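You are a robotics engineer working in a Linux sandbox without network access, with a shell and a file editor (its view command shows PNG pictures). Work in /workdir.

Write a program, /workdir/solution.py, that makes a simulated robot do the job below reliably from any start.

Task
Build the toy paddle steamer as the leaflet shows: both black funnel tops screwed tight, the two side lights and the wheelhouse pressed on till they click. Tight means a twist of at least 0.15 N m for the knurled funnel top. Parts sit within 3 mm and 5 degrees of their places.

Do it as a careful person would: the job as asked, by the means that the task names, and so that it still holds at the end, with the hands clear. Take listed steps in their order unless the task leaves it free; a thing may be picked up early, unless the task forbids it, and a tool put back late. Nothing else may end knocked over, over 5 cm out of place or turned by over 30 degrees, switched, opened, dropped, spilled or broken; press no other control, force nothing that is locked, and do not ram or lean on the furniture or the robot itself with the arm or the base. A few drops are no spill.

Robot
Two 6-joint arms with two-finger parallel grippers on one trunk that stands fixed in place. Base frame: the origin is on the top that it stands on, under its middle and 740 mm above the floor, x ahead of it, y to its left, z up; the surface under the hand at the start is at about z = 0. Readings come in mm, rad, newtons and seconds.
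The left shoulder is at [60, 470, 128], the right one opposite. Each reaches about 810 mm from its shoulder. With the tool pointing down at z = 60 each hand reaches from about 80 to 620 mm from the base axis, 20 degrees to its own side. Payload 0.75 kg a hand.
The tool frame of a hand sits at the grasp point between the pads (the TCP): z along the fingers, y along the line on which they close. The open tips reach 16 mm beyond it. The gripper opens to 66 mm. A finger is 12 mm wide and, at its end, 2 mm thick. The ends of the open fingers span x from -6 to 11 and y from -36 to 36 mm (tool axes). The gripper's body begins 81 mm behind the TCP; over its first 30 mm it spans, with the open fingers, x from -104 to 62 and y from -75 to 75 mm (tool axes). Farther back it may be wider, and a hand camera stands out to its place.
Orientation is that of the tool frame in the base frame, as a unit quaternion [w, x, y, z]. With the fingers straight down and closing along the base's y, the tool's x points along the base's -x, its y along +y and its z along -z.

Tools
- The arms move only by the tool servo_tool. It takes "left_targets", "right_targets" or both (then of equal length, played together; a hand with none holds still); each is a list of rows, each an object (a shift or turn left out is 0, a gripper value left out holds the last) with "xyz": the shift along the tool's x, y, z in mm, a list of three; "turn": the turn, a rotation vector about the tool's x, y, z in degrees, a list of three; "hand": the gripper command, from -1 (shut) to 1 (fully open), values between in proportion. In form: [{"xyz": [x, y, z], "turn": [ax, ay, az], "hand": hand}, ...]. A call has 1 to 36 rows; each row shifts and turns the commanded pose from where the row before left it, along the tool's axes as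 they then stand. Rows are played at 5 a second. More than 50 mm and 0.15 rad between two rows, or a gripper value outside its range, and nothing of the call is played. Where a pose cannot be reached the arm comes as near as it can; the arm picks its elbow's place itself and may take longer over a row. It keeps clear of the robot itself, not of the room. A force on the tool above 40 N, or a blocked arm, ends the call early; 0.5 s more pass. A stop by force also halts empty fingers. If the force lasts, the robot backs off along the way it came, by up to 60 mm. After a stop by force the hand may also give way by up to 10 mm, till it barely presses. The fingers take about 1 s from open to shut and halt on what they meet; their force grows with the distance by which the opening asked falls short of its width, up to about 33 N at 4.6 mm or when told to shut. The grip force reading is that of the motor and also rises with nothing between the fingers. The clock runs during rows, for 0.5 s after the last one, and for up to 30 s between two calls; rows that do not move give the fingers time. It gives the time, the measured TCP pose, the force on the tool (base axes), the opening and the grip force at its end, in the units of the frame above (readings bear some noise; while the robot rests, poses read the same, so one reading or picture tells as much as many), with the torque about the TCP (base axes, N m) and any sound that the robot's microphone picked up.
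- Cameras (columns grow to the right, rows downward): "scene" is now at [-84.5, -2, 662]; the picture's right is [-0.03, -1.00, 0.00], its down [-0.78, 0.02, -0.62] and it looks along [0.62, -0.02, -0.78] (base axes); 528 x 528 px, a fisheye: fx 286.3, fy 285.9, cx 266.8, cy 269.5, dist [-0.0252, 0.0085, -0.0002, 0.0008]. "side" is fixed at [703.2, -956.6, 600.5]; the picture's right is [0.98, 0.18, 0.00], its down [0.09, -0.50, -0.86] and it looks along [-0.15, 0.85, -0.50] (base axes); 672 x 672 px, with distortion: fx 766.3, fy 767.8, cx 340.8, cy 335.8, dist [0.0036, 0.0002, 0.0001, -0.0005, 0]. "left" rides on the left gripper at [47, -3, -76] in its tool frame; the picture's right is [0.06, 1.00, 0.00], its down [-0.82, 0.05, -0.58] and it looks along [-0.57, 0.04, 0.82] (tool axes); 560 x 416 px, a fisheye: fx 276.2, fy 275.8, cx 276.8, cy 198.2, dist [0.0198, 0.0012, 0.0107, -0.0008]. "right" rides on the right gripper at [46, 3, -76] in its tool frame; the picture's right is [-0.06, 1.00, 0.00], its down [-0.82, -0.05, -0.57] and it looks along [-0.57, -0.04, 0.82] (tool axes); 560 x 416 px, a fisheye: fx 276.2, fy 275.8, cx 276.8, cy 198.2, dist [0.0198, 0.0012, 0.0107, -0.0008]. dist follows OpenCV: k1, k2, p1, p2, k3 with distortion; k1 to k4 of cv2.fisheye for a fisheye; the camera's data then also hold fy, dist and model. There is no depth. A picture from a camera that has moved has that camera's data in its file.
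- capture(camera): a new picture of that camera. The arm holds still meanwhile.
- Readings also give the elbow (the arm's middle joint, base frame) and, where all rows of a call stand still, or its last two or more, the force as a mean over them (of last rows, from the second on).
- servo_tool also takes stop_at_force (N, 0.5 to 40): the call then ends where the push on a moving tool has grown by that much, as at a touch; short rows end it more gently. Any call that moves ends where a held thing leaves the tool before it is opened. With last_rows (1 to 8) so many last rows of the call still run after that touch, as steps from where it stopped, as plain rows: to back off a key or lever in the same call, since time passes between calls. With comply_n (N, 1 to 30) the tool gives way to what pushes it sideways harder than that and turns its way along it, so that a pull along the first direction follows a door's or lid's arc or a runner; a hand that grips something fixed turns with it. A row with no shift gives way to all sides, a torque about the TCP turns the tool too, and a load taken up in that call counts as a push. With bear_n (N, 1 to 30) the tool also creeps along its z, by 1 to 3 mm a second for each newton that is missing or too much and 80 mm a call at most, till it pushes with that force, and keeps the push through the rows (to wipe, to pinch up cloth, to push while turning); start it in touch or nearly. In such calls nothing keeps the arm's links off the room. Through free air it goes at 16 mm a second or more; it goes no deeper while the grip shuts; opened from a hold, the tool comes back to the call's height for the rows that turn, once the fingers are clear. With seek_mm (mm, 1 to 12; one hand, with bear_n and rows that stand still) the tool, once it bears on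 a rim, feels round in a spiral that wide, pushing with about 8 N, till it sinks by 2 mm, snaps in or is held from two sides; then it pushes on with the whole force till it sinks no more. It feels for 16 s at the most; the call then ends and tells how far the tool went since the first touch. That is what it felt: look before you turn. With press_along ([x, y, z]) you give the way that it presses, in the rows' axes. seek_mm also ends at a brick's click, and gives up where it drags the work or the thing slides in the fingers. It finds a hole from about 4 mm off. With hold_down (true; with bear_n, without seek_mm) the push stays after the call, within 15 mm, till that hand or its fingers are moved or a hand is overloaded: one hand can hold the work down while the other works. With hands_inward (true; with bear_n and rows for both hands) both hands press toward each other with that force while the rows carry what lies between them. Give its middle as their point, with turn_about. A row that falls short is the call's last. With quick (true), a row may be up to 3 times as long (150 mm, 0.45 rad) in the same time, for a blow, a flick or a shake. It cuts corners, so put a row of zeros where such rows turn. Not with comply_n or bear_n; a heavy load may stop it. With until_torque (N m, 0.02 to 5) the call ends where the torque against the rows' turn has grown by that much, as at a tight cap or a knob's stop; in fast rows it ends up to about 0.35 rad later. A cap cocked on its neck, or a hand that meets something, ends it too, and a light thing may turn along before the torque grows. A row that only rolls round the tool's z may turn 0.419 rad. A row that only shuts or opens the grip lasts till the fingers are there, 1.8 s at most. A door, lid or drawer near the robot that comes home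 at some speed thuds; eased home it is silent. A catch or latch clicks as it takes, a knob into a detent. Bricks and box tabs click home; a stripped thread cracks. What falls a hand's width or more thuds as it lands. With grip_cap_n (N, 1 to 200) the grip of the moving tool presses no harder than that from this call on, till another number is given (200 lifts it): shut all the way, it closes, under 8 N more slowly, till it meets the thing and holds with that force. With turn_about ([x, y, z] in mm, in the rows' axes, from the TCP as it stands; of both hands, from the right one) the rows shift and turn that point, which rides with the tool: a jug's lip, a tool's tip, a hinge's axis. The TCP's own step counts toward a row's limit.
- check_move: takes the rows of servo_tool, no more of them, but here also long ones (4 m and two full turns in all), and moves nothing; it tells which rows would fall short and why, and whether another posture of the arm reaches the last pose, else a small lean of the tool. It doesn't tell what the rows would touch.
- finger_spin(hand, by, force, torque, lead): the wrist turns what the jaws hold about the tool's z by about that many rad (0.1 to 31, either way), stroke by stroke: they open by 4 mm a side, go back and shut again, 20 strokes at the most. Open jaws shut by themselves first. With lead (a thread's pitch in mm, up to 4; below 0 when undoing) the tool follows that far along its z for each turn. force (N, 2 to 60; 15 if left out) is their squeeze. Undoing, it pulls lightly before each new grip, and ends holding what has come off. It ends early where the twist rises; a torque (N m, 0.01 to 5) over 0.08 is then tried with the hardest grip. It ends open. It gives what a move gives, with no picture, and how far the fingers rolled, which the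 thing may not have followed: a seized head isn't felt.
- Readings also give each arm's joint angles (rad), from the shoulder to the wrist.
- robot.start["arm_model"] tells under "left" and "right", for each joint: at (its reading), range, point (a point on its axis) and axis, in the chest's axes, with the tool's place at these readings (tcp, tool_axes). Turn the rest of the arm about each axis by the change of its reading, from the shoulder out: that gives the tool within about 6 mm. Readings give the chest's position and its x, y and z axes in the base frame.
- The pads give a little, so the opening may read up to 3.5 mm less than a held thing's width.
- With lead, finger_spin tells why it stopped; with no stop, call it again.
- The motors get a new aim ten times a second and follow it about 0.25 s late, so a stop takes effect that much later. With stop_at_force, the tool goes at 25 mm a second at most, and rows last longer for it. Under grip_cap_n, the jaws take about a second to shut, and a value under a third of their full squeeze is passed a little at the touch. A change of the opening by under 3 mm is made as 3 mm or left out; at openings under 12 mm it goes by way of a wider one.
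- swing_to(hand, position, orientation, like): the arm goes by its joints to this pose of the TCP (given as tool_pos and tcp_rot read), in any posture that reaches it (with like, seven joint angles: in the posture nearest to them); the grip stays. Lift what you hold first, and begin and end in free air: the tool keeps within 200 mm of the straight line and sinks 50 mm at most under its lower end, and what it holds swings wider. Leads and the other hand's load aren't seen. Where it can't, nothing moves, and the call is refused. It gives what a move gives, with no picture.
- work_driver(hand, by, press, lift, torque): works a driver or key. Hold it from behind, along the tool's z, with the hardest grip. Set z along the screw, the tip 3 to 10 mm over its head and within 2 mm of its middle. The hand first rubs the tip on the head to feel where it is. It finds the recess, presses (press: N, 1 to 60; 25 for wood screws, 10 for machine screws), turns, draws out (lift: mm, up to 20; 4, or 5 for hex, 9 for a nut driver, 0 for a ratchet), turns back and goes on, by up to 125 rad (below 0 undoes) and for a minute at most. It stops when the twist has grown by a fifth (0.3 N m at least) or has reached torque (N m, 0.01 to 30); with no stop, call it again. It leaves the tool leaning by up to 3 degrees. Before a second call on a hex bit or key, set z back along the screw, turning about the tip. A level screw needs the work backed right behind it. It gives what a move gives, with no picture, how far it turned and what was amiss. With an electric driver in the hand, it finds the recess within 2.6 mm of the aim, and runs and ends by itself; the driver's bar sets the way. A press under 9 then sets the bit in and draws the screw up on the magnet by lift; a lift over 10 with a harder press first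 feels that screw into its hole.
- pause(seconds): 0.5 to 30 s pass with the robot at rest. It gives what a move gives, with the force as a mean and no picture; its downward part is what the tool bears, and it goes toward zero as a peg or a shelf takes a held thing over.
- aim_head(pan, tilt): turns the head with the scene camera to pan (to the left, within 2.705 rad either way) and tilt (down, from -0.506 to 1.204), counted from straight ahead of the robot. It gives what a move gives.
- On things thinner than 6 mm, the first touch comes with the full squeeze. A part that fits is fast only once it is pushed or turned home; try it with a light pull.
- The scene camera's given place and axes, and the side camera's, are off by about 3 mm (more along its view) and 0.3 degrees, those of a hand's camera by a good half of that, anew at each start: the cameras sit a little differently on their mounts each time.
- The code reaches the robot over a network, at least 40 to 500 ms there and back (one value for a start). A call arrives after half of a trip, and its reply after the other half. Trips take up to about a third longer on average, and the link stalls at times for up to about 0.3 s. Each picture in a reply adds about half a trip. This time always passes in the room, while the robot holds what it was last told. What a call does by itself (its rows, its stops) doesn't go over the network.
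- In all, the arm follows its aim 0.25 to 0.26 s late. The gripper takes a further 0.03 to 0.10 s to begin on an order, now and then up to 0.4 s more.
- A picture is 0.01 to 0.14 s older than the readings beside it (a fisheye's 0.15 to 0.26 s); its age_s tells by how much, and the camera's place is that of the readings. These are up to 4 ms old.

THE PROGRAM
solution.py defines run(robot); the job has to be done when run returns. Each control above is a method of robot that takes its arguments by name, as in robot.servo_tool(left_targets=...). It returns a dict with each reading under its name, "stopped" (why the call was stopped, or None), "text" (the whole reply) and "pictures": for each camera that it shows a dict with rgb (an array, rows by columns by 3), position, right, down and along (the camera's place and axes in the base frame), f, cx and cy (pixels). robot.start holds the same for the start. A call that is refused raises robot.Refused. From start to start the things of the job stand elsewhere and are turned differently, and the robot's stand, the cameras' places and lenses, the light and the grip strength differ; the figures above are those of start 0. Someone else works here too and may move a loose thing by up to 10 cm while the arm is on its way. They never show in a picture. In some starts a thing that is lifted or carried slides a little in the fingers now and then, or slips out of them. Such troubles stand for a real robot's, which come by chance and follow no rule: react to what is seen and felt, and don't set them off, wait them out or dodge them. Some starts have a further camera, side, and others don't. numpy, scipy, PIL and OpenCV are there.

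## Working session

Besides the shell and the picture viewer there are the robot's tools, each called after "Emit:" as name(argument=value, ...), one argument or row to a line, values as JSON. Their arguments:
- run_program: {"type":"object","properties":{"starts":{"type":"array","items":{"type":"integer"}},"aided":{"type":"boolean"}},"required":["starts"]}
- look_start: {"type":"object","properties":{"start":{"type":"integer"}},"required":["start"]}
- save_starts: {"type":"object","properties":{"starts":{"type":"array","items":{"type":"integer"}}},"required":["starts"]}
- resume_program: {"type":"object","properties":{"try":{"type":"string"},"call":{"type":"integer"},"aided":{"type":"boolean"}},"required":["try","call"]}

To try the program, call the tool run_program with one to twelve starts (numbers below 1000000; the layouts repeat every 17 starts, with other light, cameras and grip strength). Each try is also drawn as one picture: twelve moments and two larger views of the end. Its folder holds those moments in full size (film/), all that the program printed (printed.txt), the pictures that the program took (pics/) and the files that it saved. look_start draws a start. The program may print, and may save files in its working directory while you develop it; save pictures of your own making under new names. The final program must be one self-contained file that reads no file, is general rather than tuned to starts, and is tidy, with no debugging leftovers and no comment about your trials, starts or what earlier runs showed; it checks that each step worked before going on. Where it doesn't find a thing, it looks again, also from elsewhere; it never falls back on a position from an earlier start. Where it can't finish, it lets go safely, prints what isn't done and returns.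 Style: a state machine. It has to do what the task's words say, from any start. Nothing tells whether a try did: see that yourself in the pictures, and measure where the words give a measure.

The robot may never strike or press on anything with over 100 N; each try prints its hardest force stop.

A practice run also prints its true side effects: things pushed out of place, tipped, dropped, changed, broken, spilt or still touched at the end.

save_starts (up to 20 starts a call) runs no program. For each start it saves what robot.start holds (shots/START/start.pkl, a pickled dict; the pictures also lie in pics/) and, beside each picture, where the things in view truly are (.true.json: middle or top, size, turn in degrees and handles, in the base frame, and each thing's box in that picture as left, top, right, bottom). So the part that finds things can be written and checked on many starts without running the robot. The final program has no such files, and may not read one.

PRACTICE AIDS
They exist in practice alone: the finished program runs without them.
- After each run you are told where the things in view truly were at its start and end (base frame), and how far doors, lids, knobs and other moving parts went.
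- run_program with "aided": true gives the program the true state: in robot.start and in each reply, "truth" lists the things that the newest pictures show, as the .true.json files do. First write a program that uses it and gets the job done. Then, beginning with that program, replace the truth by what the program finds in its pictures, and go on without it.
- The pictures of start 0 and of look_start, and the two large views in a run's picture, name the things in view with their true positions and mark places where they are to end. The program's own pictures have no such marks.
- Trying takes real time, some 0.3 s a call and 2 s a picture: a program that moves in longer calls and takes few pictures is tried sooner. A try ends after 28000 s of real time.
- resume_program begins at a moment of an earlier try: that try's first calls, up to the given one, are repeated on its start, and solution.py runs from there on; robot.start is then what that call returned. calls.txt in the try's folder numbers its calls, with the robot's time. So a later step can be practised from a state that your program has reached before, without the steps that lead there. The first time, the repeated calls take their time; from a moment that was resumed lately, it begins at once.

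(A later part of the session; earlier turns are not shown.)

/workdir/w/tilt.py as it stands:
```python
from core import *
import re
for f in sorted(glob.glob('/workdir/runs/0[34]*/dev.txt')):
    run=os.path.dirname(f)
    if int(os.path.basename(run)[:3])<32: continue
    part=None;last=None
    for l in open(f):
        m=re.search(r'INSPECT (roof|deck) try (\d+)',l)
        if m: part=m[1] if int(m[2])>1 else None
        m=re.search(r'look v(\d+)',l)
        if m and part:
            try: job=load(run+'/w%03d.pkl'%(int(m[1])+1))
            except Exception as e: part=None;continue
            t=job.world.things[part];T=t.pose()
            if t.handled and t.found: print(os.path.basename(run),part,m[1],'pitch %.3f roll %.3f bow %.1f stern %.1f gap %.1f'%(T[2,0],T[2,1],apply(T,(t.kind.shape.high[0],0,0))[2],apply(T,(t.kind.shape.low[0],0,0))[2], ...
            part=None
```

```bash
cd /workdir/w; sed -i 's/if t.handled and t.found/if getattr(t,"handled",1) and t.found/' tilt.py; python tilt.py; for r in 046_start341 046_start103 039_start63 032_start48; do ls ../runs/$r | grep "^s0[34]" | tr '\n' ' '; echo; done
```

```text
032_start48 roof 066 pitch -0.000 roll -0.201 bow 9.8 stern 9.9 gap 0.1
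033_start70 roof 079 pitch 0.752 roll -0.477 bow 122.8 stern 13.0 gap -1.1
039_start63 roof 081 pitch -0.000 roll -0.226 bow 10.2 stern 10.2 gap -0.2
039_start63 roof 086 pitch -0.002 roll -0.004 bow 0.7 stern 1.0 gap 30.0
046_start103 deck 080 pitch 0.065 roll 0.120 bow 18.5 stern 2.8 gap 0.5
046_start336 deck 071 pitch 0.001 roll -0.013 bow -0.0 stern -0.2 gap 23.9
046_start336 deck 078 pitch 0.000 roll 0.004 bow -0.0 stern -0.1 gap 30.0
046_start341 roof 083 pitch 0.080 roll -0.004 bow 12.1 stern 0.4 gap 30.0
046_start341 roof 100 pitch 0.080 roll 0.009 bow 12.0 stern 0.2 gap 18.0
046_start341 roof 111 pitch 0.086 roll 0.007 bow 88.7 stern 76.1 gap -0.5
046_start341 roof 128 pitch 0.088 roll 0.005 bow 11.8 stern -1.0 gap 30.0
s0302_moor.pkl s0312_choose.pkl s0312_inspect.pkl s0316_take.pkl s0325_insert.pkl s0359_release.pkl s0362_verify.pkl s0364_choose.pkl s0364_inspect.pkl s0364_tick_off.pkl s0367_take.pkl s0380_insert.pkl s0402_release.pkl s0405_verify.pkl s0407_choose.pkl s0407_inspect.pkl s0407_tick_off.pkl s0410_take.pkl s0419_insert.pkl s0421_recover.pkl s0424_choose.pkl s0430_inspect.pkl s0434_choose.pkl s0438_inspect.pkl s0441_take.pkl s0454_insert.pkl 
s0309_insert.pkl s0311_recover.pkl s0314_choose.pkl s0338_inspect.pkl s0341_choose.pkl s0349_inspect.pkl s0352_take.pkl s0361_insert.pkl s0383_release.pkl s0386_verify.pkl s0388_choose.pkl s0388_inspect.pkl s0388_tick_off.pkl s0391_take.pkl s0402_insert.pkl s0422_release.pkl s0425_verify.pkl s0427_choose.pkl s0427_inspect.pkl s0427_tick_off.pkl s0430_take.pkl s0439_insert.pkl s0462_release.pkl s0465_verify.pkl s0467_choose.pkl s0467_tick_off.pkl s0467_tow.pkl s0481_moor.pkl s0492_choose.pkl s0492_inspect.pkl s0495_take.pkl 
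s0302_press.pkl s0306_release.pkl s0309_verify.pkl s0311_choose.pkl s0311_inspect.pkl s0311_tick_off.pkl s0315_take.pkl s0324_insert.pkl s0355_release.pkl s0358_verify.pkl s0360_choose.pkl s0360_inspect.pkl s0360_tick_off.pkl s0363_take.pkl s0372_insert.pkl s0399_release.pkl s0402_verify.pkl s0404_choose.pkl s0404_inspect.pkl s0404_tick_off.pkl s0407_take.pkl s0416_insert.pkl s0418_recover.pkl s0421_choose.pkl s0424_inspect.pkl s0427_take.pkl s0436_set_down.pkl s0448_choose.pkl s0448_inspect.pkl s0451_take.pkl s0462_insert.pkl s0486_release.pkl s0489_verify.pkl s0491_choose.pkl s0491_tick_off.pkl s0491_tow.pkl 
s0300_insert.pkl s0317_release.pkl s0319_verify.pkl s0321_choose.pkl s0321_inspect.pkl s0324_take.pkl s0334_insert.pkl s0336_recover.pkl s0338_choose.pkl s0341_inspect.pkl s0344_take.pkl s0355_insert.pkl s0375_release.pkl s0377_verify.pkl s0379_choose.pkl s0379_tow.pkl s0398_choose.pkl s0398_inspect.pkl s0401_take.pkl s0412_insert.pkl s0423_release.pkl s0425_verify.pkl s0427_choose.pkl s0427_inspect.pkl s0430_take.pkl s0439_insert.pkl s0452_release.pkl s0454_verify.pkl s0456_choose.pkl s0456_inspect.pkl s0459_take.pkl s0469_insert.pkl s0483_start_thread.pkl s0485_wind_back.pkl s0492_screw.pkl s0497_wind_back.pkl 
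```

```bash
cd /workdir; wc -l src/*.py; ls runs | tail -20; cat w/build.py
```

```text
   116 src/a_math.py
   144 src/b_colour.py
   208 src/c_shape.py
    87 src/d_edges.py
   191 src/e_parts.py
   106 src/f_belief.py
   173 src/g_arm.py
   359 src/h_see.py
    78 src/h_tumble.py
    99 src/i_world.py
   288 src/j_plan.py
   186 src/k_harbour.py
   190 src/l_drive.py
   600 src/m_job.py
  2825 total
041_start106
041_start107
041_start108
041_start109
041_start110
041_start111
041_start112
041_start113
046_start103
046_start208
046_start217
046_start309
046_start318
046_start321
046_start332
046_start336
046_start341
046_start350
046_start351
046_start353
import glob,sys,base64
src=''.join(open(f).read() for f in sorted(glob.glob('/workdir/src/[a-z]_*.py')))
import os,pickle
def when(a):
    n=int(os.path.basename(a)[1:5]);f=open(os.path.dirname(a)+'/calls.pkl','rb');t=0
    while True:
        try: c=pickle.load(f)
        except EOFError: return t
        if c[0]>n: return t
        t=float(c[3].get('t',t))
args=sys.argv[1:]
if 'final' not in args:
    src+=open('/workdir/w/dev.py').read()
    for a in args:
        if a.endswith('.pkl'): src+='\nRESUME = {**(RESUME or {}), %r: %r}\n'%(when(a),base64.b64encode(open(a,'rb').read()).decode())
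        elif a.endswith('.py'): src+='\n'+open(a).read()
        else: src+='\ndef dev_stop(job, name):\n    return %s\n'%a
compile(src,'solution.py','exec');open('/workdir/solution.py','w').write(src);print(len(src.split('\n')),'lines')
```

```bash
cd /workdir; cat src/m_job.py
```

```text
# ---------------------------------------------------------------------------
# The job: a state machine whose states are methods, each returning the next
# ---------------------------------------------------------------------------

HEAD_AIMS = [(0, 0.85), (0.45, 0.8), (-0.45, 0.8), (0, 1.1)]
MOST_TRIES, MOST_TOWS, MOST_STROKES, MOST_LOOKS, MOST_SETBACKS, MOST_LENIENCE = 10, 6, 9, 40, 40, 0.12
PITCH, STROKE, AXLE, MOST_SWING = 2.0, 2.6, np.array([0, 0, 10.0]), 0.2
PRESSES = (6, 11, 16, 20, 24, 28, 31)
PECKS = [(0, 0), (0, 0), (1.5, 0), (-1.5, 0), (0, 1.5), (0, -1.5)]


class Job:
    def __init__(self, robot):
        self.robot = robot
        self.world = World(robot.start)
        self.planner = Planner(self.world)
        self.drives = {arm: Drive(robot, self.world, arm) for arm in self.world.arms}
        self.todo = list(STEPS)
        self.tries = self.tows = self.strokes = self.setbacks = 0
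        self.carry = self.course = self.berths = self.lifted_from = self.hold = self.fit = None
        self.fast = self.stalled = False
        self.eyes = []

    def run(self, state):
        while state:
            try:
                state = state()
            except Setback:
                state = self.recover

    @property
    def step(self):
        return self.todo[0]

    @property
    def part(self):
        return self.world.things[self.step.part]

    @property
    def arm(self):
        return self.carry.arm

    @property
    def drive(self):
        return self.drives[self.arm]

    # Moving and looking

    def go(self, arm, goal, opening=None):
        """Takes an arm to a posture, after parking the other one."""
        if goal is not PARKED:
            self.park(self.world.other(arm))
        path = self.planner.path(arm, goal, max(arm.width, opening or 0))
        if path is None:
            raise NoPath("no free path")
        self.drives[arm].travel(path, opening)

    def park(self, arm):
        if norm(arm.q - PARKED) > 0.2:
            self.go(arm, PARKED)

    def go_to(self, arm, T, opening=None):
        self.go(arm, arm.angles(T), opening)

    def look(self, arm):
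        self.drives[arm].call("pause", seconds=0.5)
        view = self.world.view(arm.name, self.robot.capture(camera=arm.name)["pictures"][arm.name])
        view.take_stock(arm)
        return view

    def look_at(self, point, distance):
        """Looks at a point with an empty hand, from somewhere else than the last times."""
        arm, T = self.planner.viewpoint(point, distance, self.eyes)
        if arm is None:
            return None
        self.eyes.append((T @ arm.camera.local)[:3, 3])
        try:
            self.go_to(arm, T, FULL_OPENING)
        except Setback:
            return None
        return self.look(arm)

    def look_around(self):
        """Parks the arms, and looks from the head for the hull and the furniture."""
        world = self.world
        wanted = [thing for thing in world.things.values() if thing.kind in FURNITURE + (HULL,)]
        for arm in world.arms:
            self.park(arm)
        drive = self.drives[world.arms[0]]
        for pan, tilt in HEAD_AIMS:
            drive.call("aim_head", pan=pan, tilt=tilt)
            drive.call("pause", seconds=0.5)
            view = world.view("scene", self.robot.capture(camera="scene")["pictures"]["scene"])
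            view.follow_all(wanted)
            world.hull.found = view.saw(world.hull)
            view.discover(wanted)
            if not world.easel.found:
                view.sweep(world.easel)
            if not world.hull.found and world.hull.pose()[:3, 3].any():
                view.hunt(world.hull)
            if all(thing.found for thing in wanted):
                break

    def search(self, wanted):
        """Looks over the table, nearest first to where the things should be, till they are all found."""
        world = self.world
        x, y = grid(np.arange(230, 680, 110), np.arange(-680, 681, 170))
        spots = np.c_[x, y, np.full(len(x), 10.0)]
        spots = spots[gaps([thing.placed() for thing in world.known() if thing.kind in (EASEL, BIN)], spots, 0) > 15]
        visited, looks, clues = np.zeros((0, 3)), dict.fromkeys(wanted, 0), []
        while len(visited) < MOST_LOOKS and not all(thing.found for thing in wanted):
            thing = min(wanted, key=lambda thing: (thing.found, looks[thing] // 4))
            thing.lenience = min(thing.lenience + 0.015, MOST_LENIENCE)
            looks[thing] += 1
            likely = world.likely_place(thing)
            choices = np.vstack([likely, spots])
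            visits = (np.linalg.norm(choices[:, None] - visited, axis=2) < 50).sum(1)
            visited = np.vstack([visited,
                                 choices[(np.linalg.norm(choices - likely, axis=1) + 90 * visits ** 2).argmin()]])
            view = self.look_at(visited[-1], 170 + 0.8 * thing.kind.shape.radius)
            if view and thing.handled and not thing.found:
                clues = clues[-2:] + [Clue(view, thing)]
                if len(clues) > 1:
                    rummage(view, thing, clues)

    # States

    def survey(self):
        """Lifts the hands aside, and finds everything on the table."""
        for arm, drive in self.drives.items():
            path = densely([arm.q, arm.q + 0.3 * LIFT, PARKED + 0.15 * LIFT, PARKED], 45)[1:]
            drive.travel(np.minimum(path, HIGHEST), FULL_OPENING)
            drive.fix_aim()
        self.look_around()
        if not self.world.easel.found:
            return self.finish
        self.search([thing for thing in self.world.things.values() if thing.kind not in FURNITURE])
        return self.choose

    def choose(self):
        """Takes up the leaflet's next step, moving the hull first if it lies badly."""
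        world = self.world
        if not self.todo or self.tries >= MOST_TRIES:
            return self.finish
        self.tries += 1
        self.planner.restless = np.clip(self.tries - 3, 0, 3)
        self.part.lenience = min(0.04 * (self.tries - 1), MOST_LENIENCE)
        if not world.hull.found:
            self.look_around()
        self.search([world.hull, self.part])
        if not (world.hull.found and self.part.found):
            return self.finish
        if self.tows < MOST_TOWS:
            self.carry, self.course, self.berths = Harbour(world).plan(self.planner, self.todo, self.stalled)
            if self.carry:
                return self.tow
        return self.inspect

    def tow(self):
        """Lifts the hull and carries it along its course."""
        arm, drive, hull = self.arm, self.drive, self.world.hull
        self.tows, self.tries = self.tows + 1, self.tries - 1
        self.grasp()
        hull.put(arm.tool, inverse(arm.tool.pose()) @ hull.pose(), sigmas(1, 0.01))
        self.stalled = not self.stalled
        with suppress(Setback):
            drive.slide(raised(arm.tool.pose(), self.course[0, 2, 3]), 4)
            drive.settle(self.course[0] @ inverse(hull.local), 2, tries=2)
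            self.steer(self.berths[-1])
            self.stalled = False
        return self.moor

    def progress(self):
        """The number of the pose on its course that the hull is nearest to."""
        off = (self.course - self.world.hull.pose())[:, :2] * (100, 0, 0, 1)
        return np.linalg.norm(off, axis=(1, 2)).argmin()

    def steer(self, berth):
        """Takes the hull along its course to hang over a berth."""
        arm, here = self.arm, self.progress()
        poses = self.course[here + 1:berth + 1] if berth > here else self.course[berth:here][::-1]
        if len(poses):
            self.drive.travel(densely([arm.q, *arm.angles(poses @ inverse(self.world.hull.local))], 14)[1:])

    def land(self, berth):
        """Looks how the hull hangs in the fingers, and lowers it over a berth till it is just off the table."""
        hull, over = self.world.hull, self.course[berth]
        hull.loosen(sigmas(0.5, (0.01, 0.01, 0.02)), self.arm.tool.pose()[:3, :3].T)
        self.look(self.arm)
        for sink in np.linspace(0, over[2, 3] - 6, 3):
            self.drive.settle(raised(over, -sink) @ inverse(hull.local), 2, tries=2)

    def moor(self):
        """Sets the hull down at the nearest berth; where it lands on something, it is taken to another."""
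        arm, drive, hull = self.arm, self.drive, self.world.hull
        for _ in range(3):
            berth = min(self.berths, key=lambda berth: abs(berth - self.progress()))
            with suppress(Setback):
                self.steer(berth)
                self.land(berth)
                break
            self.berths = [other for other in self.berths if abs(other - berth) > 2 or other == 0]
            with suppress(Setback):
                drive.slide(raised(arm.tool.pose(), self.course[0, 2, 3] - hull.pose()[2, 3]), 4)
        lowered = raised(arm.tool.pose(), -2 - hull.pose()[2, 3])
        hull.put(None, station_poses(station(hull.pose())), sigmas((6, 6, 0.3), (0.003, 0.003, 0.1)))
        drive.slide(lowered, 3, free=False)
        self.let_go()
        self.look(arm)
        return self.choose

    def inspect(self):
        """Has a good look at the part, and plans how to carry it."""
        part = self.part
        view = self.look_at(apply(part.pose(), part.kind.shape.centre), 120 + 0.7 * part.kind.shape.radius)
        if view and part.found:
            view.reconsider(part)
        if not (view and view.saw(part)):
            part.found = part.found and self.tries % 3 != 0
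            return self.choose
        if not self.step.fastening and view.saw_boat(part) and self.world.seated(self.step):
            return self.tick_off
        self.carry = self.planner.carry(self.step)
        if self.carry:
            return self.take
        seatable = any(self.planner.seat_costs(arm, self.step).min() < BRUSHING_COST for arm in self.world.arms)
        loose = part.parent is None and part.kind is not MAST
        return self.rake if seatable and loose and self.tries > 1 else self.choose

    def rake(self):
        """Sweeps a part that no grip can get at out into the open, with the tips of the shut fingers."""
        part = self.part
        arm, start, sweep = self.planner.raking(part)
        if arm is None:
            return self.choose
        drive, before = self.drives[arm], part.pose()
        self.go_to(arm, raised(start, 35), FULL_OPENING)
        missed = self.look(arm).missed(part)
        shift = (part.pose() - before)[:3, 3]
        if missed or norm(shift) > 12:
            return self.choose
        start = pose(shift) @ start
        drive.fingers(0)
        drive.settle(raised(start, 8), 1.2)
        drive.slide(raised(start, -1), 3, free=False)
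        drive.slide(pose(sweep) @ raised(start, -1), 4, free=False)
        swept = pose(sweep - RUN_UP * unit(sweep)) @ part.pose()
        part.put(None, swept, resting_sigmas(part.kind, swept, 10))
        self.world.doubt_trays()
        drive.slide(raised(arm.tool.pose(), 35), 5, free=False)
        return self.choose

    def grasp(self):
        """Closes the hand on the thing to be carried, if it is still where it was."""
        arm, drive, carry, thing = self.arm, self.drive, self.carry, self.carry.thing
        planned = thing.pose() @ carry.grip
        self.go_to(arm, backed(planned, thing.kind.hover), FULL_OPENING)
        missed = self.look(arm).missed(thing)
        twist = difference(thing.pose() @ carry.grip, planned)
        if missed or norm(twist[:3]) > 12 or norm(twist[3:]) > 0.2:
            raise Setback("the thing is not where it was")
        target = thing.pose() @ carry.grip
        drive.slide(backed(target, 18), opening=opened(carry.width, SPARE_TO_TAKE))
        drive.settle(backed(target, 18), 1.5)
        self.planner.shunned.append(target)
        drive.slide(target, 5)
        drive.settle(target, 0.9, tries=4)
        if drive.miss(target, TIP) > 3.5:
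            raise Setback("the hand does not get to the thing")
        drive.fingers(0)
        if abs(arm.width + 1.3 - carry.width) > 2.2:
            raise Setback("the fingers did not close on the thing alone")
        self.planner.shunned.pop()

    def take(self):
        """Picks the part up; one that is on its peg or thread already is only gripped anew."""
        arm, part = self.arm, self.part
        rise, tray = self.planner.rise(part), self.world.tray_wall_under(part)
        self.grasp()
        self.drive.heard, self.fast = "", False
        if part.rides_on(self.world.hull):
            return self.press if self.step.fastening == PRESSED else self.wind_back
        hold = inverse(arm.tool.pose()) @ part.pose()
        pinch = apply(hold @ self.carry.grip, TIP)
        part.put(arm.tool, pose((0, -pinch[1], 0)) @ hold @ self.carry.spin, sigmas((1, 0.4, 1), 0.025))
        arm.held, part.handled = part, True
        self.lifted_from, self.hold = arm.tool.pose(), None
        self.drive.slide(raised(self.lifted_from, rise))
        view = self.check_hold(1)
        if tray and view.left_its_place(tray):
            return self.put_back
        return self.set_down if self.carry.stops else self.insert

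    def put_back(self):
        """Leaves a part where it was, as its tray has come along with it."""
        self.tries += MOST_TRIES // 2
        self.world.doubt_trays()
        self.drive.slide(raised(self.lifted_from, -2), 3, free=False)
        self.part.put(None, self.part.pose(), sigmas(2, 0.03))
        self.let_go()
        return self.choose

    def bring(self, goals, rise, care=0):
        """Carries the held part to hang over one of its goals, and returns that goal's pose and tilt."""
        arm = self.arm
        for goal, tilt in self.planner.placings(arm, goals, rise, care):
            with suppress(NoPath):
                self.hold = arm.held.local
                self.go_to(arm, raised(goal @ tilt, rise) @ inverse(self.hold))
                return goal, tilt
        raise Setback("the part cannot be placed with this grip")

    def check_hold(self, doubt):
        """Looks at the held part, which may have slid down or swung round in the fingers."""
        arm, part = self.arm, self.arm.held
        if arm.width < self.carry.width - 6:
            raise Setback("the part has left the fingers")
        part.loosen(doubt * sigmas((0.3, 0.1, 0.3), (0.005, 0.03, 0.005)))
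        part.loosen(doubt * sigmas((0, 0, 0.6), (0, 0, 0.07 * (part.kind is MAST))), arm.tool.pose()[:3, :3].T)
        view = self.look(arm)
        if self.hold is not None and norm(difference(part.local, self.hold)[3:]) > MOST_SWING:
            raise Setback("the part has swung round since the move was planned")
        return view

    def let_go(self):
        """Stops pushing, opens the fingers and backs off."""
        arm = self.arm
        self.drive.push(arm.tool.pose()[:3, 3], 0)
        self.drive.fingers(opened(arm.width + 1.5, SPARE_TO_LEAVE))
        arm.held = None
        self.drive.slide(backed(arm.tool.pose(), self.carry.thing.kind.hover), 7)

    def set_down(self):
        """Sets the part down on the table, to take it again with a better grip."""
        arm, part = self.arm, self.part
        stops = self.carry.stops or [(stop, 0) for stop in self.planner.stops(part)]
        goal, tilt = self.bring([(stop, tilt, cost + extra) for stop, cost in stops
                                 for tilt, extra in part.kind.landings(stop)], 25)
        self.check_hold(1)
        tool = goal @ tilt @ inverse(part.local)
        with suppress(Setback):
            self.drive.slide(raised(tool, 5))
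            self.drive.settle(raised(tool, 5), 1.5, tries=2)
            self.drive.slide(raised(tool, -1.5), 3, free=False)
        part.put(None, goal, resting_sigmas(part.kind, goal, 3))
        self.let_go()
        self.look(arm)
        return self.choose

    def insert(self):
        """Lowers the part to its seat; where it lands on a rim, it is lifted and tried a little to one side."""
        drive, step = self.drive, self.step
        seat = self.world.seat(step)
        goals = [(raised(seat, drop), UPRIGHT, drop / 8) for drop in sorted({0, step.drop / 2, step.drop})]
        goal, _ = self.bring(goals, step.slide + 14, step.care)
        drop = goal[2, 3] - seat[2, 3]
        self.fit = inverse(seat) @ raised(goal, -drop)
        end = step.slide - 3 if step.fastening else drop
        rim = step.slide
        for number, peck in enumerate(PECKS):
            self.line_up(rim, peck, 0.3 if number else 1)
            if self.lower(rim, end):
                return {PRESSED: self.press, SCREWED: self.start_thread}.get(step.fastening, self.release)
            rim = min(self.height(), step.slide)
            drive.slide(raised(self.arm.tool.pose(), rim + 6 - self.height()), free=False)
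        raise Setback("the part does not go in")

    def tool_at(self, height):
        """The tool's pose with the held part so far above its seat."""
        return raised(self.world.seat(self.step) @ self.fit, height) @ inverse(self.part.local)

    def height(self):
        return self.part.pose()[2, 3] - self.world.seat(self.step)[2, 3]

    def find_boat(self):
        """Swings a large part aside for a look at the boat that it hides."""
        over = self.tool_at(self.step.slide + 14)
        self.drive.slide(over)
        self.drive.slide(self.planner.peek(self.arm, over), 12)
        seen = self.look(self.arm).saw_boat()
        self.drive.slide(over, 12)
        return seen

    def line_up(self, rim, peck, doubt):
        """Looks and corrects, till the part hangs just over the rim that it has to pass.

        A peck shifts it along the line of sight, where the camera tells least, and across it.
        """
        drive, hidden = self.drive, self.part.kind.large
        seen = hidden and (rim < self.step.slide - 6 or self.find_boat())
        for _ in range(4):
            seen = self.check_hold(doubt).saw_boat() or hidden and seen
            foot, doubt = self.part.local[:3, 3], 0.3
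            if not seen or drive.miss(self.tool_at(self.height()), foot) > 25:
                raise Setback("the boat is not where it was")
            if drive.miss(self.tool_at(rim + 6), foot) < 2.5:
                break
            drive.settle(self.tool_at(max(rim + 6, self.height() - 15)), 1.5, foot, 2)
            drive.settle(self.tool_at(rim + 6), 1.5, foot, 3)
        sight = heading((self.part.pose() - self.arm.camera.pose())[:3, 3])
        target = pose(apply(turn(2, sight), (*peck, 0))) @ self.tool_at(rim + 2.5)
        drive.slide(target)
        drive.settle(target, 0.5, foot)
        if drive.miss(target, foot) > 3:
            raise Setback("the hand does not get to the seat")

    def lower(self, rim, end):
        """Follows the part down to a height; False if it sticks on the way, or has only given in the fingers."""
        drive = self.drive
        home = end + np.clip((self.step.slide - end) / 3, 1.5, 3)
        wanted = max(rim - 5, end - 1.5)
        drive.slide(raised(self.arm.tool.pose(), wanted - self.height()), 3, free=False)
        while True:
            if self.height() > max(wanted + 3, end + 1.5):
                drive.push(self.part.pose()[:3, 3], 5)
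            if self.height() > max(wanted + 3, home) and not self.coax():
                return False
            if self.height() < home:
                self.check_hold(1)
                return self.height() < home + 2
            wanted = max(end - 1.5, self.height() - np.clip(10 * drive.give(), 6, 20))
            drive.slide(self.tool_at(wanted), 5, free=False)

    def coax(self):
        """Rubs the part about on the rim that it bears on, and tells whether it has sunk."""
        stuck = self.height()
        for aside in (0, 5, -5, -5, 5):
            self.drive.rub(self.part.pose()[:3, 3], aside)
            if self.height() < stuck - 1.5:
                break
        self.check_hold(1)
        return self.height() < stuck - 1.5

    def bear_down(self):
        """Leans on the part, harder and harder, till it clicks or the hand slides past it."""
        drive, part = self.drive, self.part
        home = raised(self.arm.tool.pose(), -self.height())
        with suppress(Setback):
            for force in PRESSES:
                off = (self.arm.tool.pose() - home)[:3, 3]
                if drive.clicked() or norm(off[:2]) > 5 or off[2] < -2.5:
                    break
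                drive.push(part.pose()[:3, 3], force)
        drive.push(part.pose()[:3, 3], 1)
        self.fast = drive.clicked()

    def press(self):
        """Presses the held part on till it clicks."""
        self.bear_down()
        return self.release

    def on_peg(self):
        off = (self.part.pose() - self.world.seat(self.step))[:3, 3]
        return self.step.fastening == PRESSED and norm(off[:2]) < 3 and off[2] < self.step.slide

    def thumb(self):
        """Presses a part that stands on its peg without having clicked, with the fingertips astride its crown."""
        arm, drive, part = self.arm, self.drive, self.part
        if self.look(arm).saw(part) and self.on_peg():
            axes = arm.tool.pose()[:3, :3]
            nail = TIP - (4 * np.clip(10 * axes[2, 0], -1, 1), 0, 0)
            tool = pose(apply(part.pose(), part.kind.shape.high * UP), axes) @ pose(-nail)
            drive.fingers(0.4 * self.carry.width)
            drive.slide(raised(tool, 8))
            drive.settle(raised(tool, 5), 0.8, nail)
            drive.slide(raised(tool, -2), 3, free=False)
            self.bear_down()
            drive.slide(backed(arm.tool.pose(), 25), 7)
        return self.verify

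    def start_thread(self):
        """Gives the top its first turn; from then on it is a part of the boat."""
        arm, drive, part = self.arm, self.drive, self.part
        drive.push(part.pose()[:3, 3], 5)
        drive.roll(np.clip(STROKE - arm.q[5], 0.1, 1))
        part.put(self.world.hull, raised(self.step.seat, self.height()), sigmas((0.3, 0.3, 1), 0.003))
        arm.held = None
        return self.wind_back

    def wind_back(self):
        """Opens the fingers, rolls back, and takes the top lightly about its middle."""
        arm, drive, part, hull = self.arm, self.drive, self.part, self.world.hull
        self.strokes += 1
        if self.strokes % MOST_STROKES == 0:
            raise Setback("the top does not get tight")
        drive.push(part.pose()[:3, 3], 0)
        drive.fingers(opened(self.carry.width, SPARE_TO_TAKE))
        drive.roll(-STROKE - 0.1 - arm.q[5])
        drive.roll(0.1)
        hull.loosen(sigmas((1.5, 1.5, 0), (0, 0, 0.02)))
        part.loosen(sigmas((0, 0, 0.7), 0))
        view = self.look(arm)
        target = pose(part.pose()[:3, 3] + 16 * UP) @ turn(2, heading(-arm.tool.pose()[:3, 0])) @ DOWN
        if not (view.saw(part) or view.saw_boat()) or drive.miss(target, AXLE) > 6:
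            raise Setback("the top is not between the fingers")
        drive.settle(target, 0.7, AXLE, 4)
        drive.fingers(0, LIGHT_GRIP)
        return self.screw

    def screw(self):
        """Turns the top down by one stroke, in short pieces near its seat, where the light grip slips."""
        arm, drive, part = self.arm, self.drive, self.part
        drive.push(part.pose()[:3, 3], 3)
        while arm.q[5] < STROKE - 0.2:
            angle = np.clip(min(2 * np.pi * (self.height() - 1.2) / PITCH, STROKE - arm.q[5]), 0.25, 1.3)
            if abs(arm.width + 1 - self.carry.width) > 3:
                raise Setback("the fingers are not on the top")
            if drive.roll(angle) > SNUG_TWIST:
                return self.tighten
            part.local = raised(part.local, -PITCH * angle / (2 * np.pi))
        return self.wind_back

    def tighten(self):
        """Grips the top hard, leans on it so that the boat stays put, and turns it till the twist is enough."""
        drive = self.drive
        drive.fingers(0)
        drive.push(self.part.pose()[:3, 3], 10)
        for _ in range(12):
            twist = drive.roll(0.025)
            if twist > TIGHT_TWIST:
                break
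        if twist < TIGHT_TWIST:
            return self.wind_back
        if self.height() > 2.5:
            raise Setback("the top binds above its seat")
        self.fast = True
        return self.release

    def release(self):
        """Lets go of the part at its seat."""
        step = self.step
        proud = step.fastening == PRESSED and not self.fast
        self.part.put(self.world.things[step.base], raised(step.seat, proud * step.slide / 2),
                      sigmas(0.3, 0.003) if self.fast else sigmas((1, 1, 3), (0.025, 0.025, 0.06)))
        self.world.hull.loosen(sigmas((2, 2, 0), (0, 0, 0.02)))
        self.let_go()
        return self.thumb if proud else self.verify

    def verify(self):
        """Looks whether the part sits right; if it is not even on its peg, it counts as a loose thing again."""
        world, part, step = self.world, self.part, self.step
        view = self.look(self.arm)
        for _ in range(3):
            shown = view and view.saw(part) and view.saw_boat(part)
            if self.fast if step.fastening else shown and world.seated(step):
                return self.tick_off
            part.loosen(sigmas((1, 1, 3), 0.03))
            view = self.look_at(apply(part.pose(), part.kind.shape.centre), 110 + 0.5 * part.kind.shape.radius)
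        part.found = bool(view and view.saw(part))
        if not (part.found and self.on_peg()):
            part.put(None, part.pose(), sigmas(2, 0.03))
        return self.choose

    def tick_off(self):
        """Counts the step as done, and the part as a part of the boat."""
        self.part.put(self.world.things[self.step.base], self.step.seat, sigmas((0.4, 0.4, 0.3), 0.004))
        self.todo.pop(0)
        self.tries = self.tows = self.strokes = 0
        self.eyes, self.planner.shunned = [], []
        return self.choose

    def recover(self):
        """Gets the hand clear after a setback; a part that it still holds is tried again, or else set down."""
        self.setbacks += 1
        if self.setbacks > MOST_SETBACKS:
            return self.finish
        self.world.doubt_trays()
        if self.carry is None:
            return self.choose
        world, arm, part = self.world, self.arm, self.arm.held
        if part and arm.width < self.carry.width - 6:
            part.put(None, part.pose(), 0)
            part.found, arm.held = False, None
        if arm.held is None:
            if arm.width < FULL_OPENING - 1:
                self.let_go()
            return self.choose
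        self.tries += 1
        self.drive.slide(raised(arm.tool.pose(), self.planner.rise(part)), 5)
        if not self.look(arm).saw_boat():
            self.look_around()
        return self.insert if not self.carry.stops and self.tries % 3 and world.hull.found else self.set_down

    def finish(self):
        """Sets down what is still held, takes the hands away, and tells what is left undone."""
        if self.carry and self.arm.held:
            with suppress(Setback):
                self.set_down()
        for arm in self.world.arms:
            with suppress(Setback):
                self.park(arm)
        if self.todo:
            print("Not done:", ", ".join(step.part for step in self.todo))


def run(robot):
    job = Job(robot)
    job.run(job.survey)
```

```bash
cd /workdir; cat src/j_plan.py
```

```text
# ---------------------------------------------------------------------------
# Planning: postures, paths, grips and places to set things down
# ---------------------------------------------------------------------------

HAND_RADII = BALLS[:, 3] + np.interp(-BALLS[:, 2], (-5, 80), (0, 4))
BODY_RADII = np.r_[HAND_RADII, LINK_RADII]
PARKED = solve(pose((300, 0, 110)) @ DOWN)
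LIFT, DRAW_IN = np.array([0, -1, 0, 0, 1, 0]), np.array([0, -1, 1, 0, 0, 0])
ASCENTS, DETOURS = (0, 35, 70, 110, 160), np.array([(0, 0), (0.15, 0), (0, 0.35), (0.2, 0.5), (0.4, 0.8)])
SPARE_TO_TAKE, SPARE_TO_LEAVE = 10.0, 8.0
WORST_COST, RESTAGING_COST, SHUNNING_COST, BRUSHING_COST = 9.0, 3.5, 6.0, 100.0
RUN_UP, RAKES = 8.0, (25.0, 45.0, 70.0)


def opened(width, spare):
    return np.minimum(width + spare, FULL_OPENING)


def awkwardness(arm, q, care=0):
    """How little the arm likes these postures; infinite where it cannot take them.

    Work that needs care is best done upright, with no load on the soft roll joint of the forearm.
    """
    lean = np.arccos(np.clip(-chain(q + arm.joints.offset)[6][..., 2, 2], -1, 1))
    cost = ((np.maximum(0.8 - q[..., 2], 0) / 0.25) ** 2 + (0.6 + care) * q[..., 3] ** 2 + (q[..., 5] / 3) ** 2
            + (np.maximum(0.7 - q[..., 4], 0) / 0.3) ** 2 + (np.maximum(q[..., 4] - 1.9, 0) / 0.15) ** 2
            + (np.maximum(np.abs(q[..., 5]) - 2.6, 0) / 0.2) ** 2 + (1.8 + care / 2) * lean ** 2
            + (np.maximum(220 - wrist_reach(q), 0) / 35) ** 2)
    return np.where(arm.leeway(q) > 0, cost, np.inf)


def crowding(gap):
    """The cost of the gaps that the balls of a hand leave; no move is planned that would brush against something."""
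    graze = np.maximum(0.8 - gap.min(-1), 0)
    cost = np.minimum(0.25 * np.exp(-np.maximum(gap, 0) / 2.5).sum(-1), 4) + 3 * graze + BRUSHING_COST * (graze > 2)
    return np.where(graze < 4.5, cost, np.inf)


def densely(corners, spacing=7.0):
    """Postures along straight lines between the corners, about so many mm apart."""
    legs = [np.linspace(a, b, 2 + int(norm((b - a) * (600, 600, 400, 250, 250, 120)) / spacing))[1:]
            for a, b in zip(corners, corners[1:])]
    return np.vstack([corners[0]] + legs)


def ascent(arm, q, height):
    """Postures that raise the tool straight up, and lean it outward where the arm would not reach."""
    T = arm.frames(q)[2]
    axis = unit(np.cross(T[:3, 3] - arm.shoulder[:3, 3], UP))
    heights, leans = np.meshgrid(np.linspace(0, height, 1 + int(np.ceil(height / 15))), np.arange(0, 1, 0.02),
                                 indexing="ij")
    options = arm.angles(nudged(T, np.concatenate([heights[..., None] * UP, leans[..., None] * axis], -1)))
    able = options[..., 2] > min(0.7, q[2]) - 0.01
    postures = options[np.arange(len(options)), able.argmax(1)]
    return np.vstack([q, postures[(arm.leeway(postures) > 0) & able.any(1)]])


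class Carry:
    """How to take a thing.

    If it cannot go straight to its seat, stops lists where it could be set down, each with the cost from there on.
    """

    def __init__(self, arm, thing, costs, onward, stops=()):
        total = costs + onward
        same, number = np.unravel_index(total.argmin(), total.shape)
        self.arm, self.thing, self.stops, self.cost = arm, thing, stops, total.min()
        self.spin, self.width = thing.kind.same[same], thing.kind.widths[number]
        self.grip = self.spin @ thing.kind.grips[number]


class Planner:
    """Chooses the cheapest moves.

    It shuns tool poses at which a grip has failed; when restless, it also blurs the costs to find other moves.
    """

    def __init__(self, world):
        self.world = world
        self.shunned, self.restless, self.random = [], 0, np.random.default_rng(0)

    def balls(self, arm, q, opening):
        return np.concatenate([apply(arm.frames(q)[2], hand_centres(opening)), arm.link_centres(q)], -2)

    def gaps(self, centres, radii, placed, most=12.0):
        return np.minimum(gaps(placed, centres, radii, most), centres[..., 2] - radii)

    def rate(self, arm, stages, widths, spare, placed, care=0):
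        """The cost of each of many moves through the stages; they grip at the first, and look from the last."""
        q = arm.angles(np.array(stages))
        cost = awkwardness(arm, q, care).max(0)
        able = cost < WORST_COST
        q, widths = q[:, able], np.broadcast_to(widths, cost.shape)[able]
        closing = [self.balls(arm, q[:1], opened(widths, share * spare)) for share in (0, 0.5)]
        centres = np.concatenate([self.balls(arm, q, opened(widths, spare))] + closing)
        cost[able] += crowding(self.gaps(centres, BODY_RADII, placed).min(0))
        for T in self.shunned:
            unlike = np.abs(inverse(T) @ stages[0] - np.eye(4))
            cost += (SHUNNING_COST * (unlike[..., 2, 2] < 0.04) * (unlike[..., 0, 1] < 0.2)
                     * (unlike[..., :3, 3].max(-1) < 10))
        sight = apply(stages[-1][able], np.linspace(arm.mount[:3, 3], TIP, 10)[:-1])
        cost[able] += 0.2 * (12 - np.maximum(gaps(placed, sight, 0, 12.0).min(-1), 0))
        return np.where(able, cost + self.restless * self.random.random(cost.shape) ** 0.3, np.inf)

    def rate_visits(self, arm, thing, tools, widths, spare, rise, care):
        """The cost of backing off from each tool pose, and of rising from it."""
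        stages = [tools, backed(tools, 20), backed(tools, thing.kind.hover),
                  raised(tools, rise / 2), raised(tools, rise)]
        return self.rate(arm, stages, widths, spare, self.world.placed(thing), care)

    def grip_costs(self, arm, thing, T, spare, rise, care=0, tilt=np.eye(4)):
        """The costs of a thing's grips when it is at a pose, for each of its poses that look the same."""
        kind = thing.kind
        own = gaps([(kind.shape, np.eye(4))], apply(kind.grips, hand_centres(opened(kind.widths, spare))), HAND_RADII)
        tools = (T @ kind.same @ tilt)[:, None] @ kind.grips
        costs = self.rate_visits(arm, thing, tools, kind.widths, spare, rise, care)
        return costs + np.where(own.min(1) > 1, kind.dislikes / 2, np.inf)

    def rise(self, thing):
        """How far a thing has to be lifted to be clear of whatever it lies in."""
        heights = np.arange(0, 150, 5.0)
        points = apply(raised(thing.pose(), heights), thing.kind.probes)
        near = gaps(self.world.placed(thing), points, 0).min(1) < 9
        return max(25.0, heights[near].max(initial=0) + 5)

    def seat_costs(self, arm, step):
        """The least cost of seating a step's part, for each of its grips."""
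        thing, seat = self.world.things[step.part], self.world.seat(step)
        costs = np.min([self.grip_costs(arm, thing, raised(seat, drop), SPARE_TO_LEAVE,
                                        step.slide + 12 - drop, step.care).min(0)
                        + drop / 8 for drop in {0, step.drop / 2, step.drop}], 0)
        return np.where((thing.kind.grips[:, 2, 2] < -0.999) | (step.fastening != SCREWED), costs, np.inf)

    def stops(self, thing):
        """Poses in which a thing could be set down for a new grip, near either arm and between them.

        They keep well within the table, which is at least as wide as the arms' feet are apart.
        """
        x, y = grid(np.arange(330, 620, 20), np.arange(-520, 521, 20))
        reach = np.array([np.hypot(x - arm.shoulder[0, 3], y - arm.shoulder[1, 3]) for arm in self.world.arms])
        way = np.hypot(x - thing.pose()[0, 3], y - thing.pose()[1, 3])
        found = []
        for rest in thing.kind.rests:
            for yaw in [0] if thing.kind.round and rest[2, 2] > 0.5 else rad(np.arange(0, 360, 45)):
                poses = pose(np.c_[x, y, 0 * x]) @ turn(2, yaw) @ rest
                probes = thing.kind.probes[::1 + len(thing.kind.probes) // 25]
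                room = gaps(self.world.placed(thing), apply(poses, probes), 0, 60.0).min(1)
                for unhandy in (*np.abs(reach - 400), reach.max(0)):
                    cost = np.where(room > 20, 0.3 * unhandy + 0.05 * way - room, np.inf)
                    found += [poses[cost.argmin()]] * bool(cost.min() < np.inf)
        return found

    def carry(self, step):
        """The first leg of the cheapest way to bring a step's part to its seat; None if there is none."""
        arms, thing = self.world.arms, self.world.things[step.part]
        here = [self.grip_costs(arm, thing, thing.pose(), SPARE_TO_TAKE, self.rise(thing)) for arm in arms]
        seat = np.array([self.seat_costs(arm, step) for arm in arms])
        options = [Carry(arm, thing, here[n], seat[n]) for n, arm in enumerate(arms)]
        awkward = min(option.cost for option in options) > RESTAGING_COST + 1 and seat.min() < BRUSHING_COST
        stops = self.stops(thing) if awkward and thing.kind is not MAST and thing.parent is None else []
        if stops:
            leaving = np.array([[np.min([self.grip_costs(arm, thing, stop, SPARE_TO_LEAVE, 25, 0, tilt).min(0) + cost
                                         for tilt, cost in thing.kind.landings(stop)], 0)
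                                 for arm in arms] for stop in stops])
            taking = np.array([[self.grip_costs(arm, thing, stop, SPARE_TO_TAKE, 25).min(0)
                                for arm in arms] for stop in stops])
            onward = (taking + seat).min((1, 2))
            onward = np.minimum(onward, ((taking[:, None] + leaving).min((2, 3)) + onward).min(1) + RESTAGING_COST)
            options += [Carry(arm, thing, here[n], (leaving[:, n] + onward[:, None]).min(0) + RESTAGING_COST,
                              list(zip(stops, np.minimum(onward, BRUSHING_COST)))) for n, arm in enumerate(arms)]
        best = min(options, key=lambda option: option.cost)
        return best if best.cost < BRUSHING_COST else None

    def raking(self, thing):
        """An arm, the pose from which its shut fingers sweep a thing to where it can be gripped, and the sweep."""
        arms, placed = self.world.arms, self.world.placed(thing)
        points, middle = (apply(thing.pose(), own) for own in (thing.kind.probes, thing.kind.shape.centre))
        swing, lean, bite = grid(rad([-30, 0, 30]), rad(np.arange(0, 56, 9)), (4, 8, 12))
        best = BRUSHING_COST, None, None, None
        for bearing, length in zip(*grid(rad(np.arange(0, 360, 20)), RAKES)):
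            way = turn(2, bearing)[:3, 0]
            room = gaps(placed, apply(pose(np.outer(np.linspace(5, length, 8), way) + 2 * UP), points), 0).min(1)
            if room.min() < -1:
                continue
            swept = pose(length * way) @ thing.pose()
            grip = min(self.grip_costs(arm, thing, swept, SPARE_TO_TAKE, 25).min() for arm in arms)
            behind = ((middle - points) @ way).max() + RUN_UP
            tips = middle - behind * way + np.outer(points[:, 2].max() - middle[2] - bite, UP)
            for arm in arms:
                out = middle - arm.shoulder[:3, 3]
                starts = pose(tips) @ turn(2, heading(out) + swing) @ turn(1, -lean) @ DOWN @ pose(-TIP - (4, 0, 0))
                sweep = [pose(far * way - 1.5 * UP) @ starts
                         for far in np.r_[0:18:3, np.linspace(18, RUN_UP + length, 4)]]
                cost = (self.rate(arm, [starts, raised(starts, 35)], 0, 0, self.world.placed())
                        + self.rate(arm, sweep, 0, 0, placed))
                cost += min(grip, 20) + 2 * way @ unit(out) - room[-1] / 6 + length / 25 - bite / 3
                if cost.min() < best[0]:
                    best = cost.min(), arm, starts[cost.argmin()], (RUN_UP + length) * way
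        return best[1:]

    def placings(self, arm, goals, rise, care):
        """Of goals for the held thing, each a pose, a tilt from it and a cost, the few that suit the hand best."""
        thing = arm.held
        options = [(T @ same, tilt, cost) for T, tilt, cost in goals for same in thing.kind.same]
        poses, tilts, costs = map(np.array, zip(*options))
        costs = costs + self.rate_visits(arm, thing, poses @ tilts @ inverse(thing.local), arm.width,
                                         SPARE_TO_LEAVE, rise, care)
        return [(poses[k], tilts[k]) for k in np.argsort(costs)[:6] if costs[k] < np.inf]

    def viewpoint(self, point, distance, tried=(), arms=None):
        """An arm and a tool pose for a clear look at a point, unlike the camera places already tried."""
        best = np.inf, None, None
        placed = self.world.placed()
        for arm in arms or self.world.arms:
            swing, lean, far = grid(rad(np.arange(-60, 61, 20)), rad(np.arange(0, 56, 9)),
                                    distance * np.array([1, 1.3]))
            azimuth = heading(point - arm.shoulder[:3, 3]) + swing
            tools = backed(pose(point) @ turn(2, azimuth) @ turn(1, -lean) @ DOWN, far)
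            q = arm.angles(tools)
            eyes = (tools @ arm.camera.local)[:, :3, 3]
            cost = awkwardness(arm, q) + far / distance + np.where(eyes[:, 0] > 150, 0, np.inf)
            cost += np.where(self.gaps(self.balls(arm, q, FULL_OPENING), BODY_RADII, placed, 25.0).min(1) > 20,
                             0, np.inf)
            for eye in tried:
                cost += 4 * np.exp(-(np.linalg.norm(eyes - eye, axis=1) / 70) ** 2)
            for k in np.flatnonzero(cost < np.inf):
                sight = point - eyes[k]
                cost[k] += 3 * (Hits(placed, eyes[k], unit(sight)[None]).depth[0] < norm(sight) - 40)
            if cost.min() < best[0]:
                best = cost.min(), arm, tools[cost.argmin()]
        return best[1:]

    def peek(self, arm, over):
        """A tool pose near one over the boat, from which the held part hides less of the boat."""
        world, thing = self.world, arm.held
        shift, spin = grid(np.arange(-80, 81, 20.0), np.arange(-0.9, 1, 0.3))
        twists = np.c_[np.outer(shift, world.hull.pose()[:3, 1]), np.outer(spin, UP)]
        stages = [nudged(over, share * twists) for share in (0.5, 1)]
        placed = world.placed(thing)
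        cost = 0.3 * self.rate(arm, stages, arm.width, 0, placed) + np.abs(shift) / 150 + np.abs(spin) / 3
        room = gaps(placed, apply(np.array(stages) @ thing.local, thing.kind.probes), 0).min((0, 2))
        points = apply(inverse(stages[-1] @ arm.mount) @ world.hull.pose(), HULL.probes)
        rays = unit(points).reshape(-1, 3)
        near = [(shape, inverse(arm.camera.pose()) @ T) for shape, T in [thing.placed()] + arm.placed()[-2:]]
        shown = (Hits(near, np.zeros(3), rays).body < 0) & (rays[:, 2] > 0.7) & (np.abs(rays[:, 1]) < 0.62)
        worth = (shown.reshape(len(shift), -1) / (points ** 2).sum(2)).sum(1)
        return stages[-1][np.where(room > 6, cost - np.log(worth + 1e-6), np.inf).argmin()]

    def path(self, arm, goal, opening):
        """Postures, one for each row, that take an arm and its load to a goal; slow where it is tight."""
        world = self.world
        load = [arm.held] if arm.held else []
        placed = world.placed(*load) + world.other(arm).placed()
        floor = 40 if world.things["mast"].found else 100
        radii = np.r_[BODY_RADII, np.full(sum(len(thing.kind.probes) for thing in load), 2.0)]
        lowest = np.where(radii > 30, 0, radii + floor)
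        best = -np.inf, None
        for up, down, detour in sorted(zip(*grid(ASCENTS, ASCENTS, range(len(DETOURS)))),
                                       key=lambda k: np.dot(k, (1, 1, 60))):
            up, down = (densely(ascent(arm, q, height)) for q, height in ((arm.q, up), (goal, down)))
            aside = np.clip(np.array([up[-1], down[-1]]) + DETOURS[detour] @ [LIFT, DRAW_IN], LOWEST - 0.05, HIGHEST)
            q = np.vstack([up, densely([up[-1], *aside, down[-1]]), down[::-1]])
            if wrist_reach(q).min() < min(100, *wrist_reach(q[[0, -1]])):
                continue
            tools = arm.frames(q)[2]
            centres = np.concatenate([self.balls(arm, q, opening)]
                                     + [apply(tools @ thing.local, thing.kind.probes) for thing in load], 1)
            clear = gaps(placed, centres, radii, 60.0).min(1)
            gap = np.minimum(clear, (centres[..., 2] - lowest).min(1))
            steps = np.linalg.norm(np.diff(centres, axis=0), axis=2).max(1)
            way = np.r_[0, np.cumsum(steps)]
            needed = np.minimum(18, np.minimum(gap[0] + 0.15 * way, gap[-1] + 0.15 * (way[-1] - way)) - 2.5)
            upright = np.r_[:len(up), -len(down):0]
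            needed[upright] = np.minimum(needed[upright], 4)
            margin = (gap - needed).min()
            if margin > best[0] and clear.min() > min(3, clear[0], clear[-1]) - 2.5:
                best = margin, q, tools, steps / (9 + 0.6 * np.maximum(gap[1:], 0))
            if best[0] >= 0:
                break
        if best[0] < -12:
            return None
        _, q, tools, rows = best
        turns = np.linalg.norm(rotvec(tools[1:, :3, :3] @ np.swapaxes(tools[:-1, :3, :3], 1, 2)), axis=1)
        clock = np.r_[0, np.cumsum(np.maximum(rows, turns / 0.125) + 1e-6)]
        ticks = np.linspace(0, clock[-1], 2 + int(clock[-1]))[1:]
        return np.array([np.interp(ticks, clock, angles) for angles in q.T]).T
```

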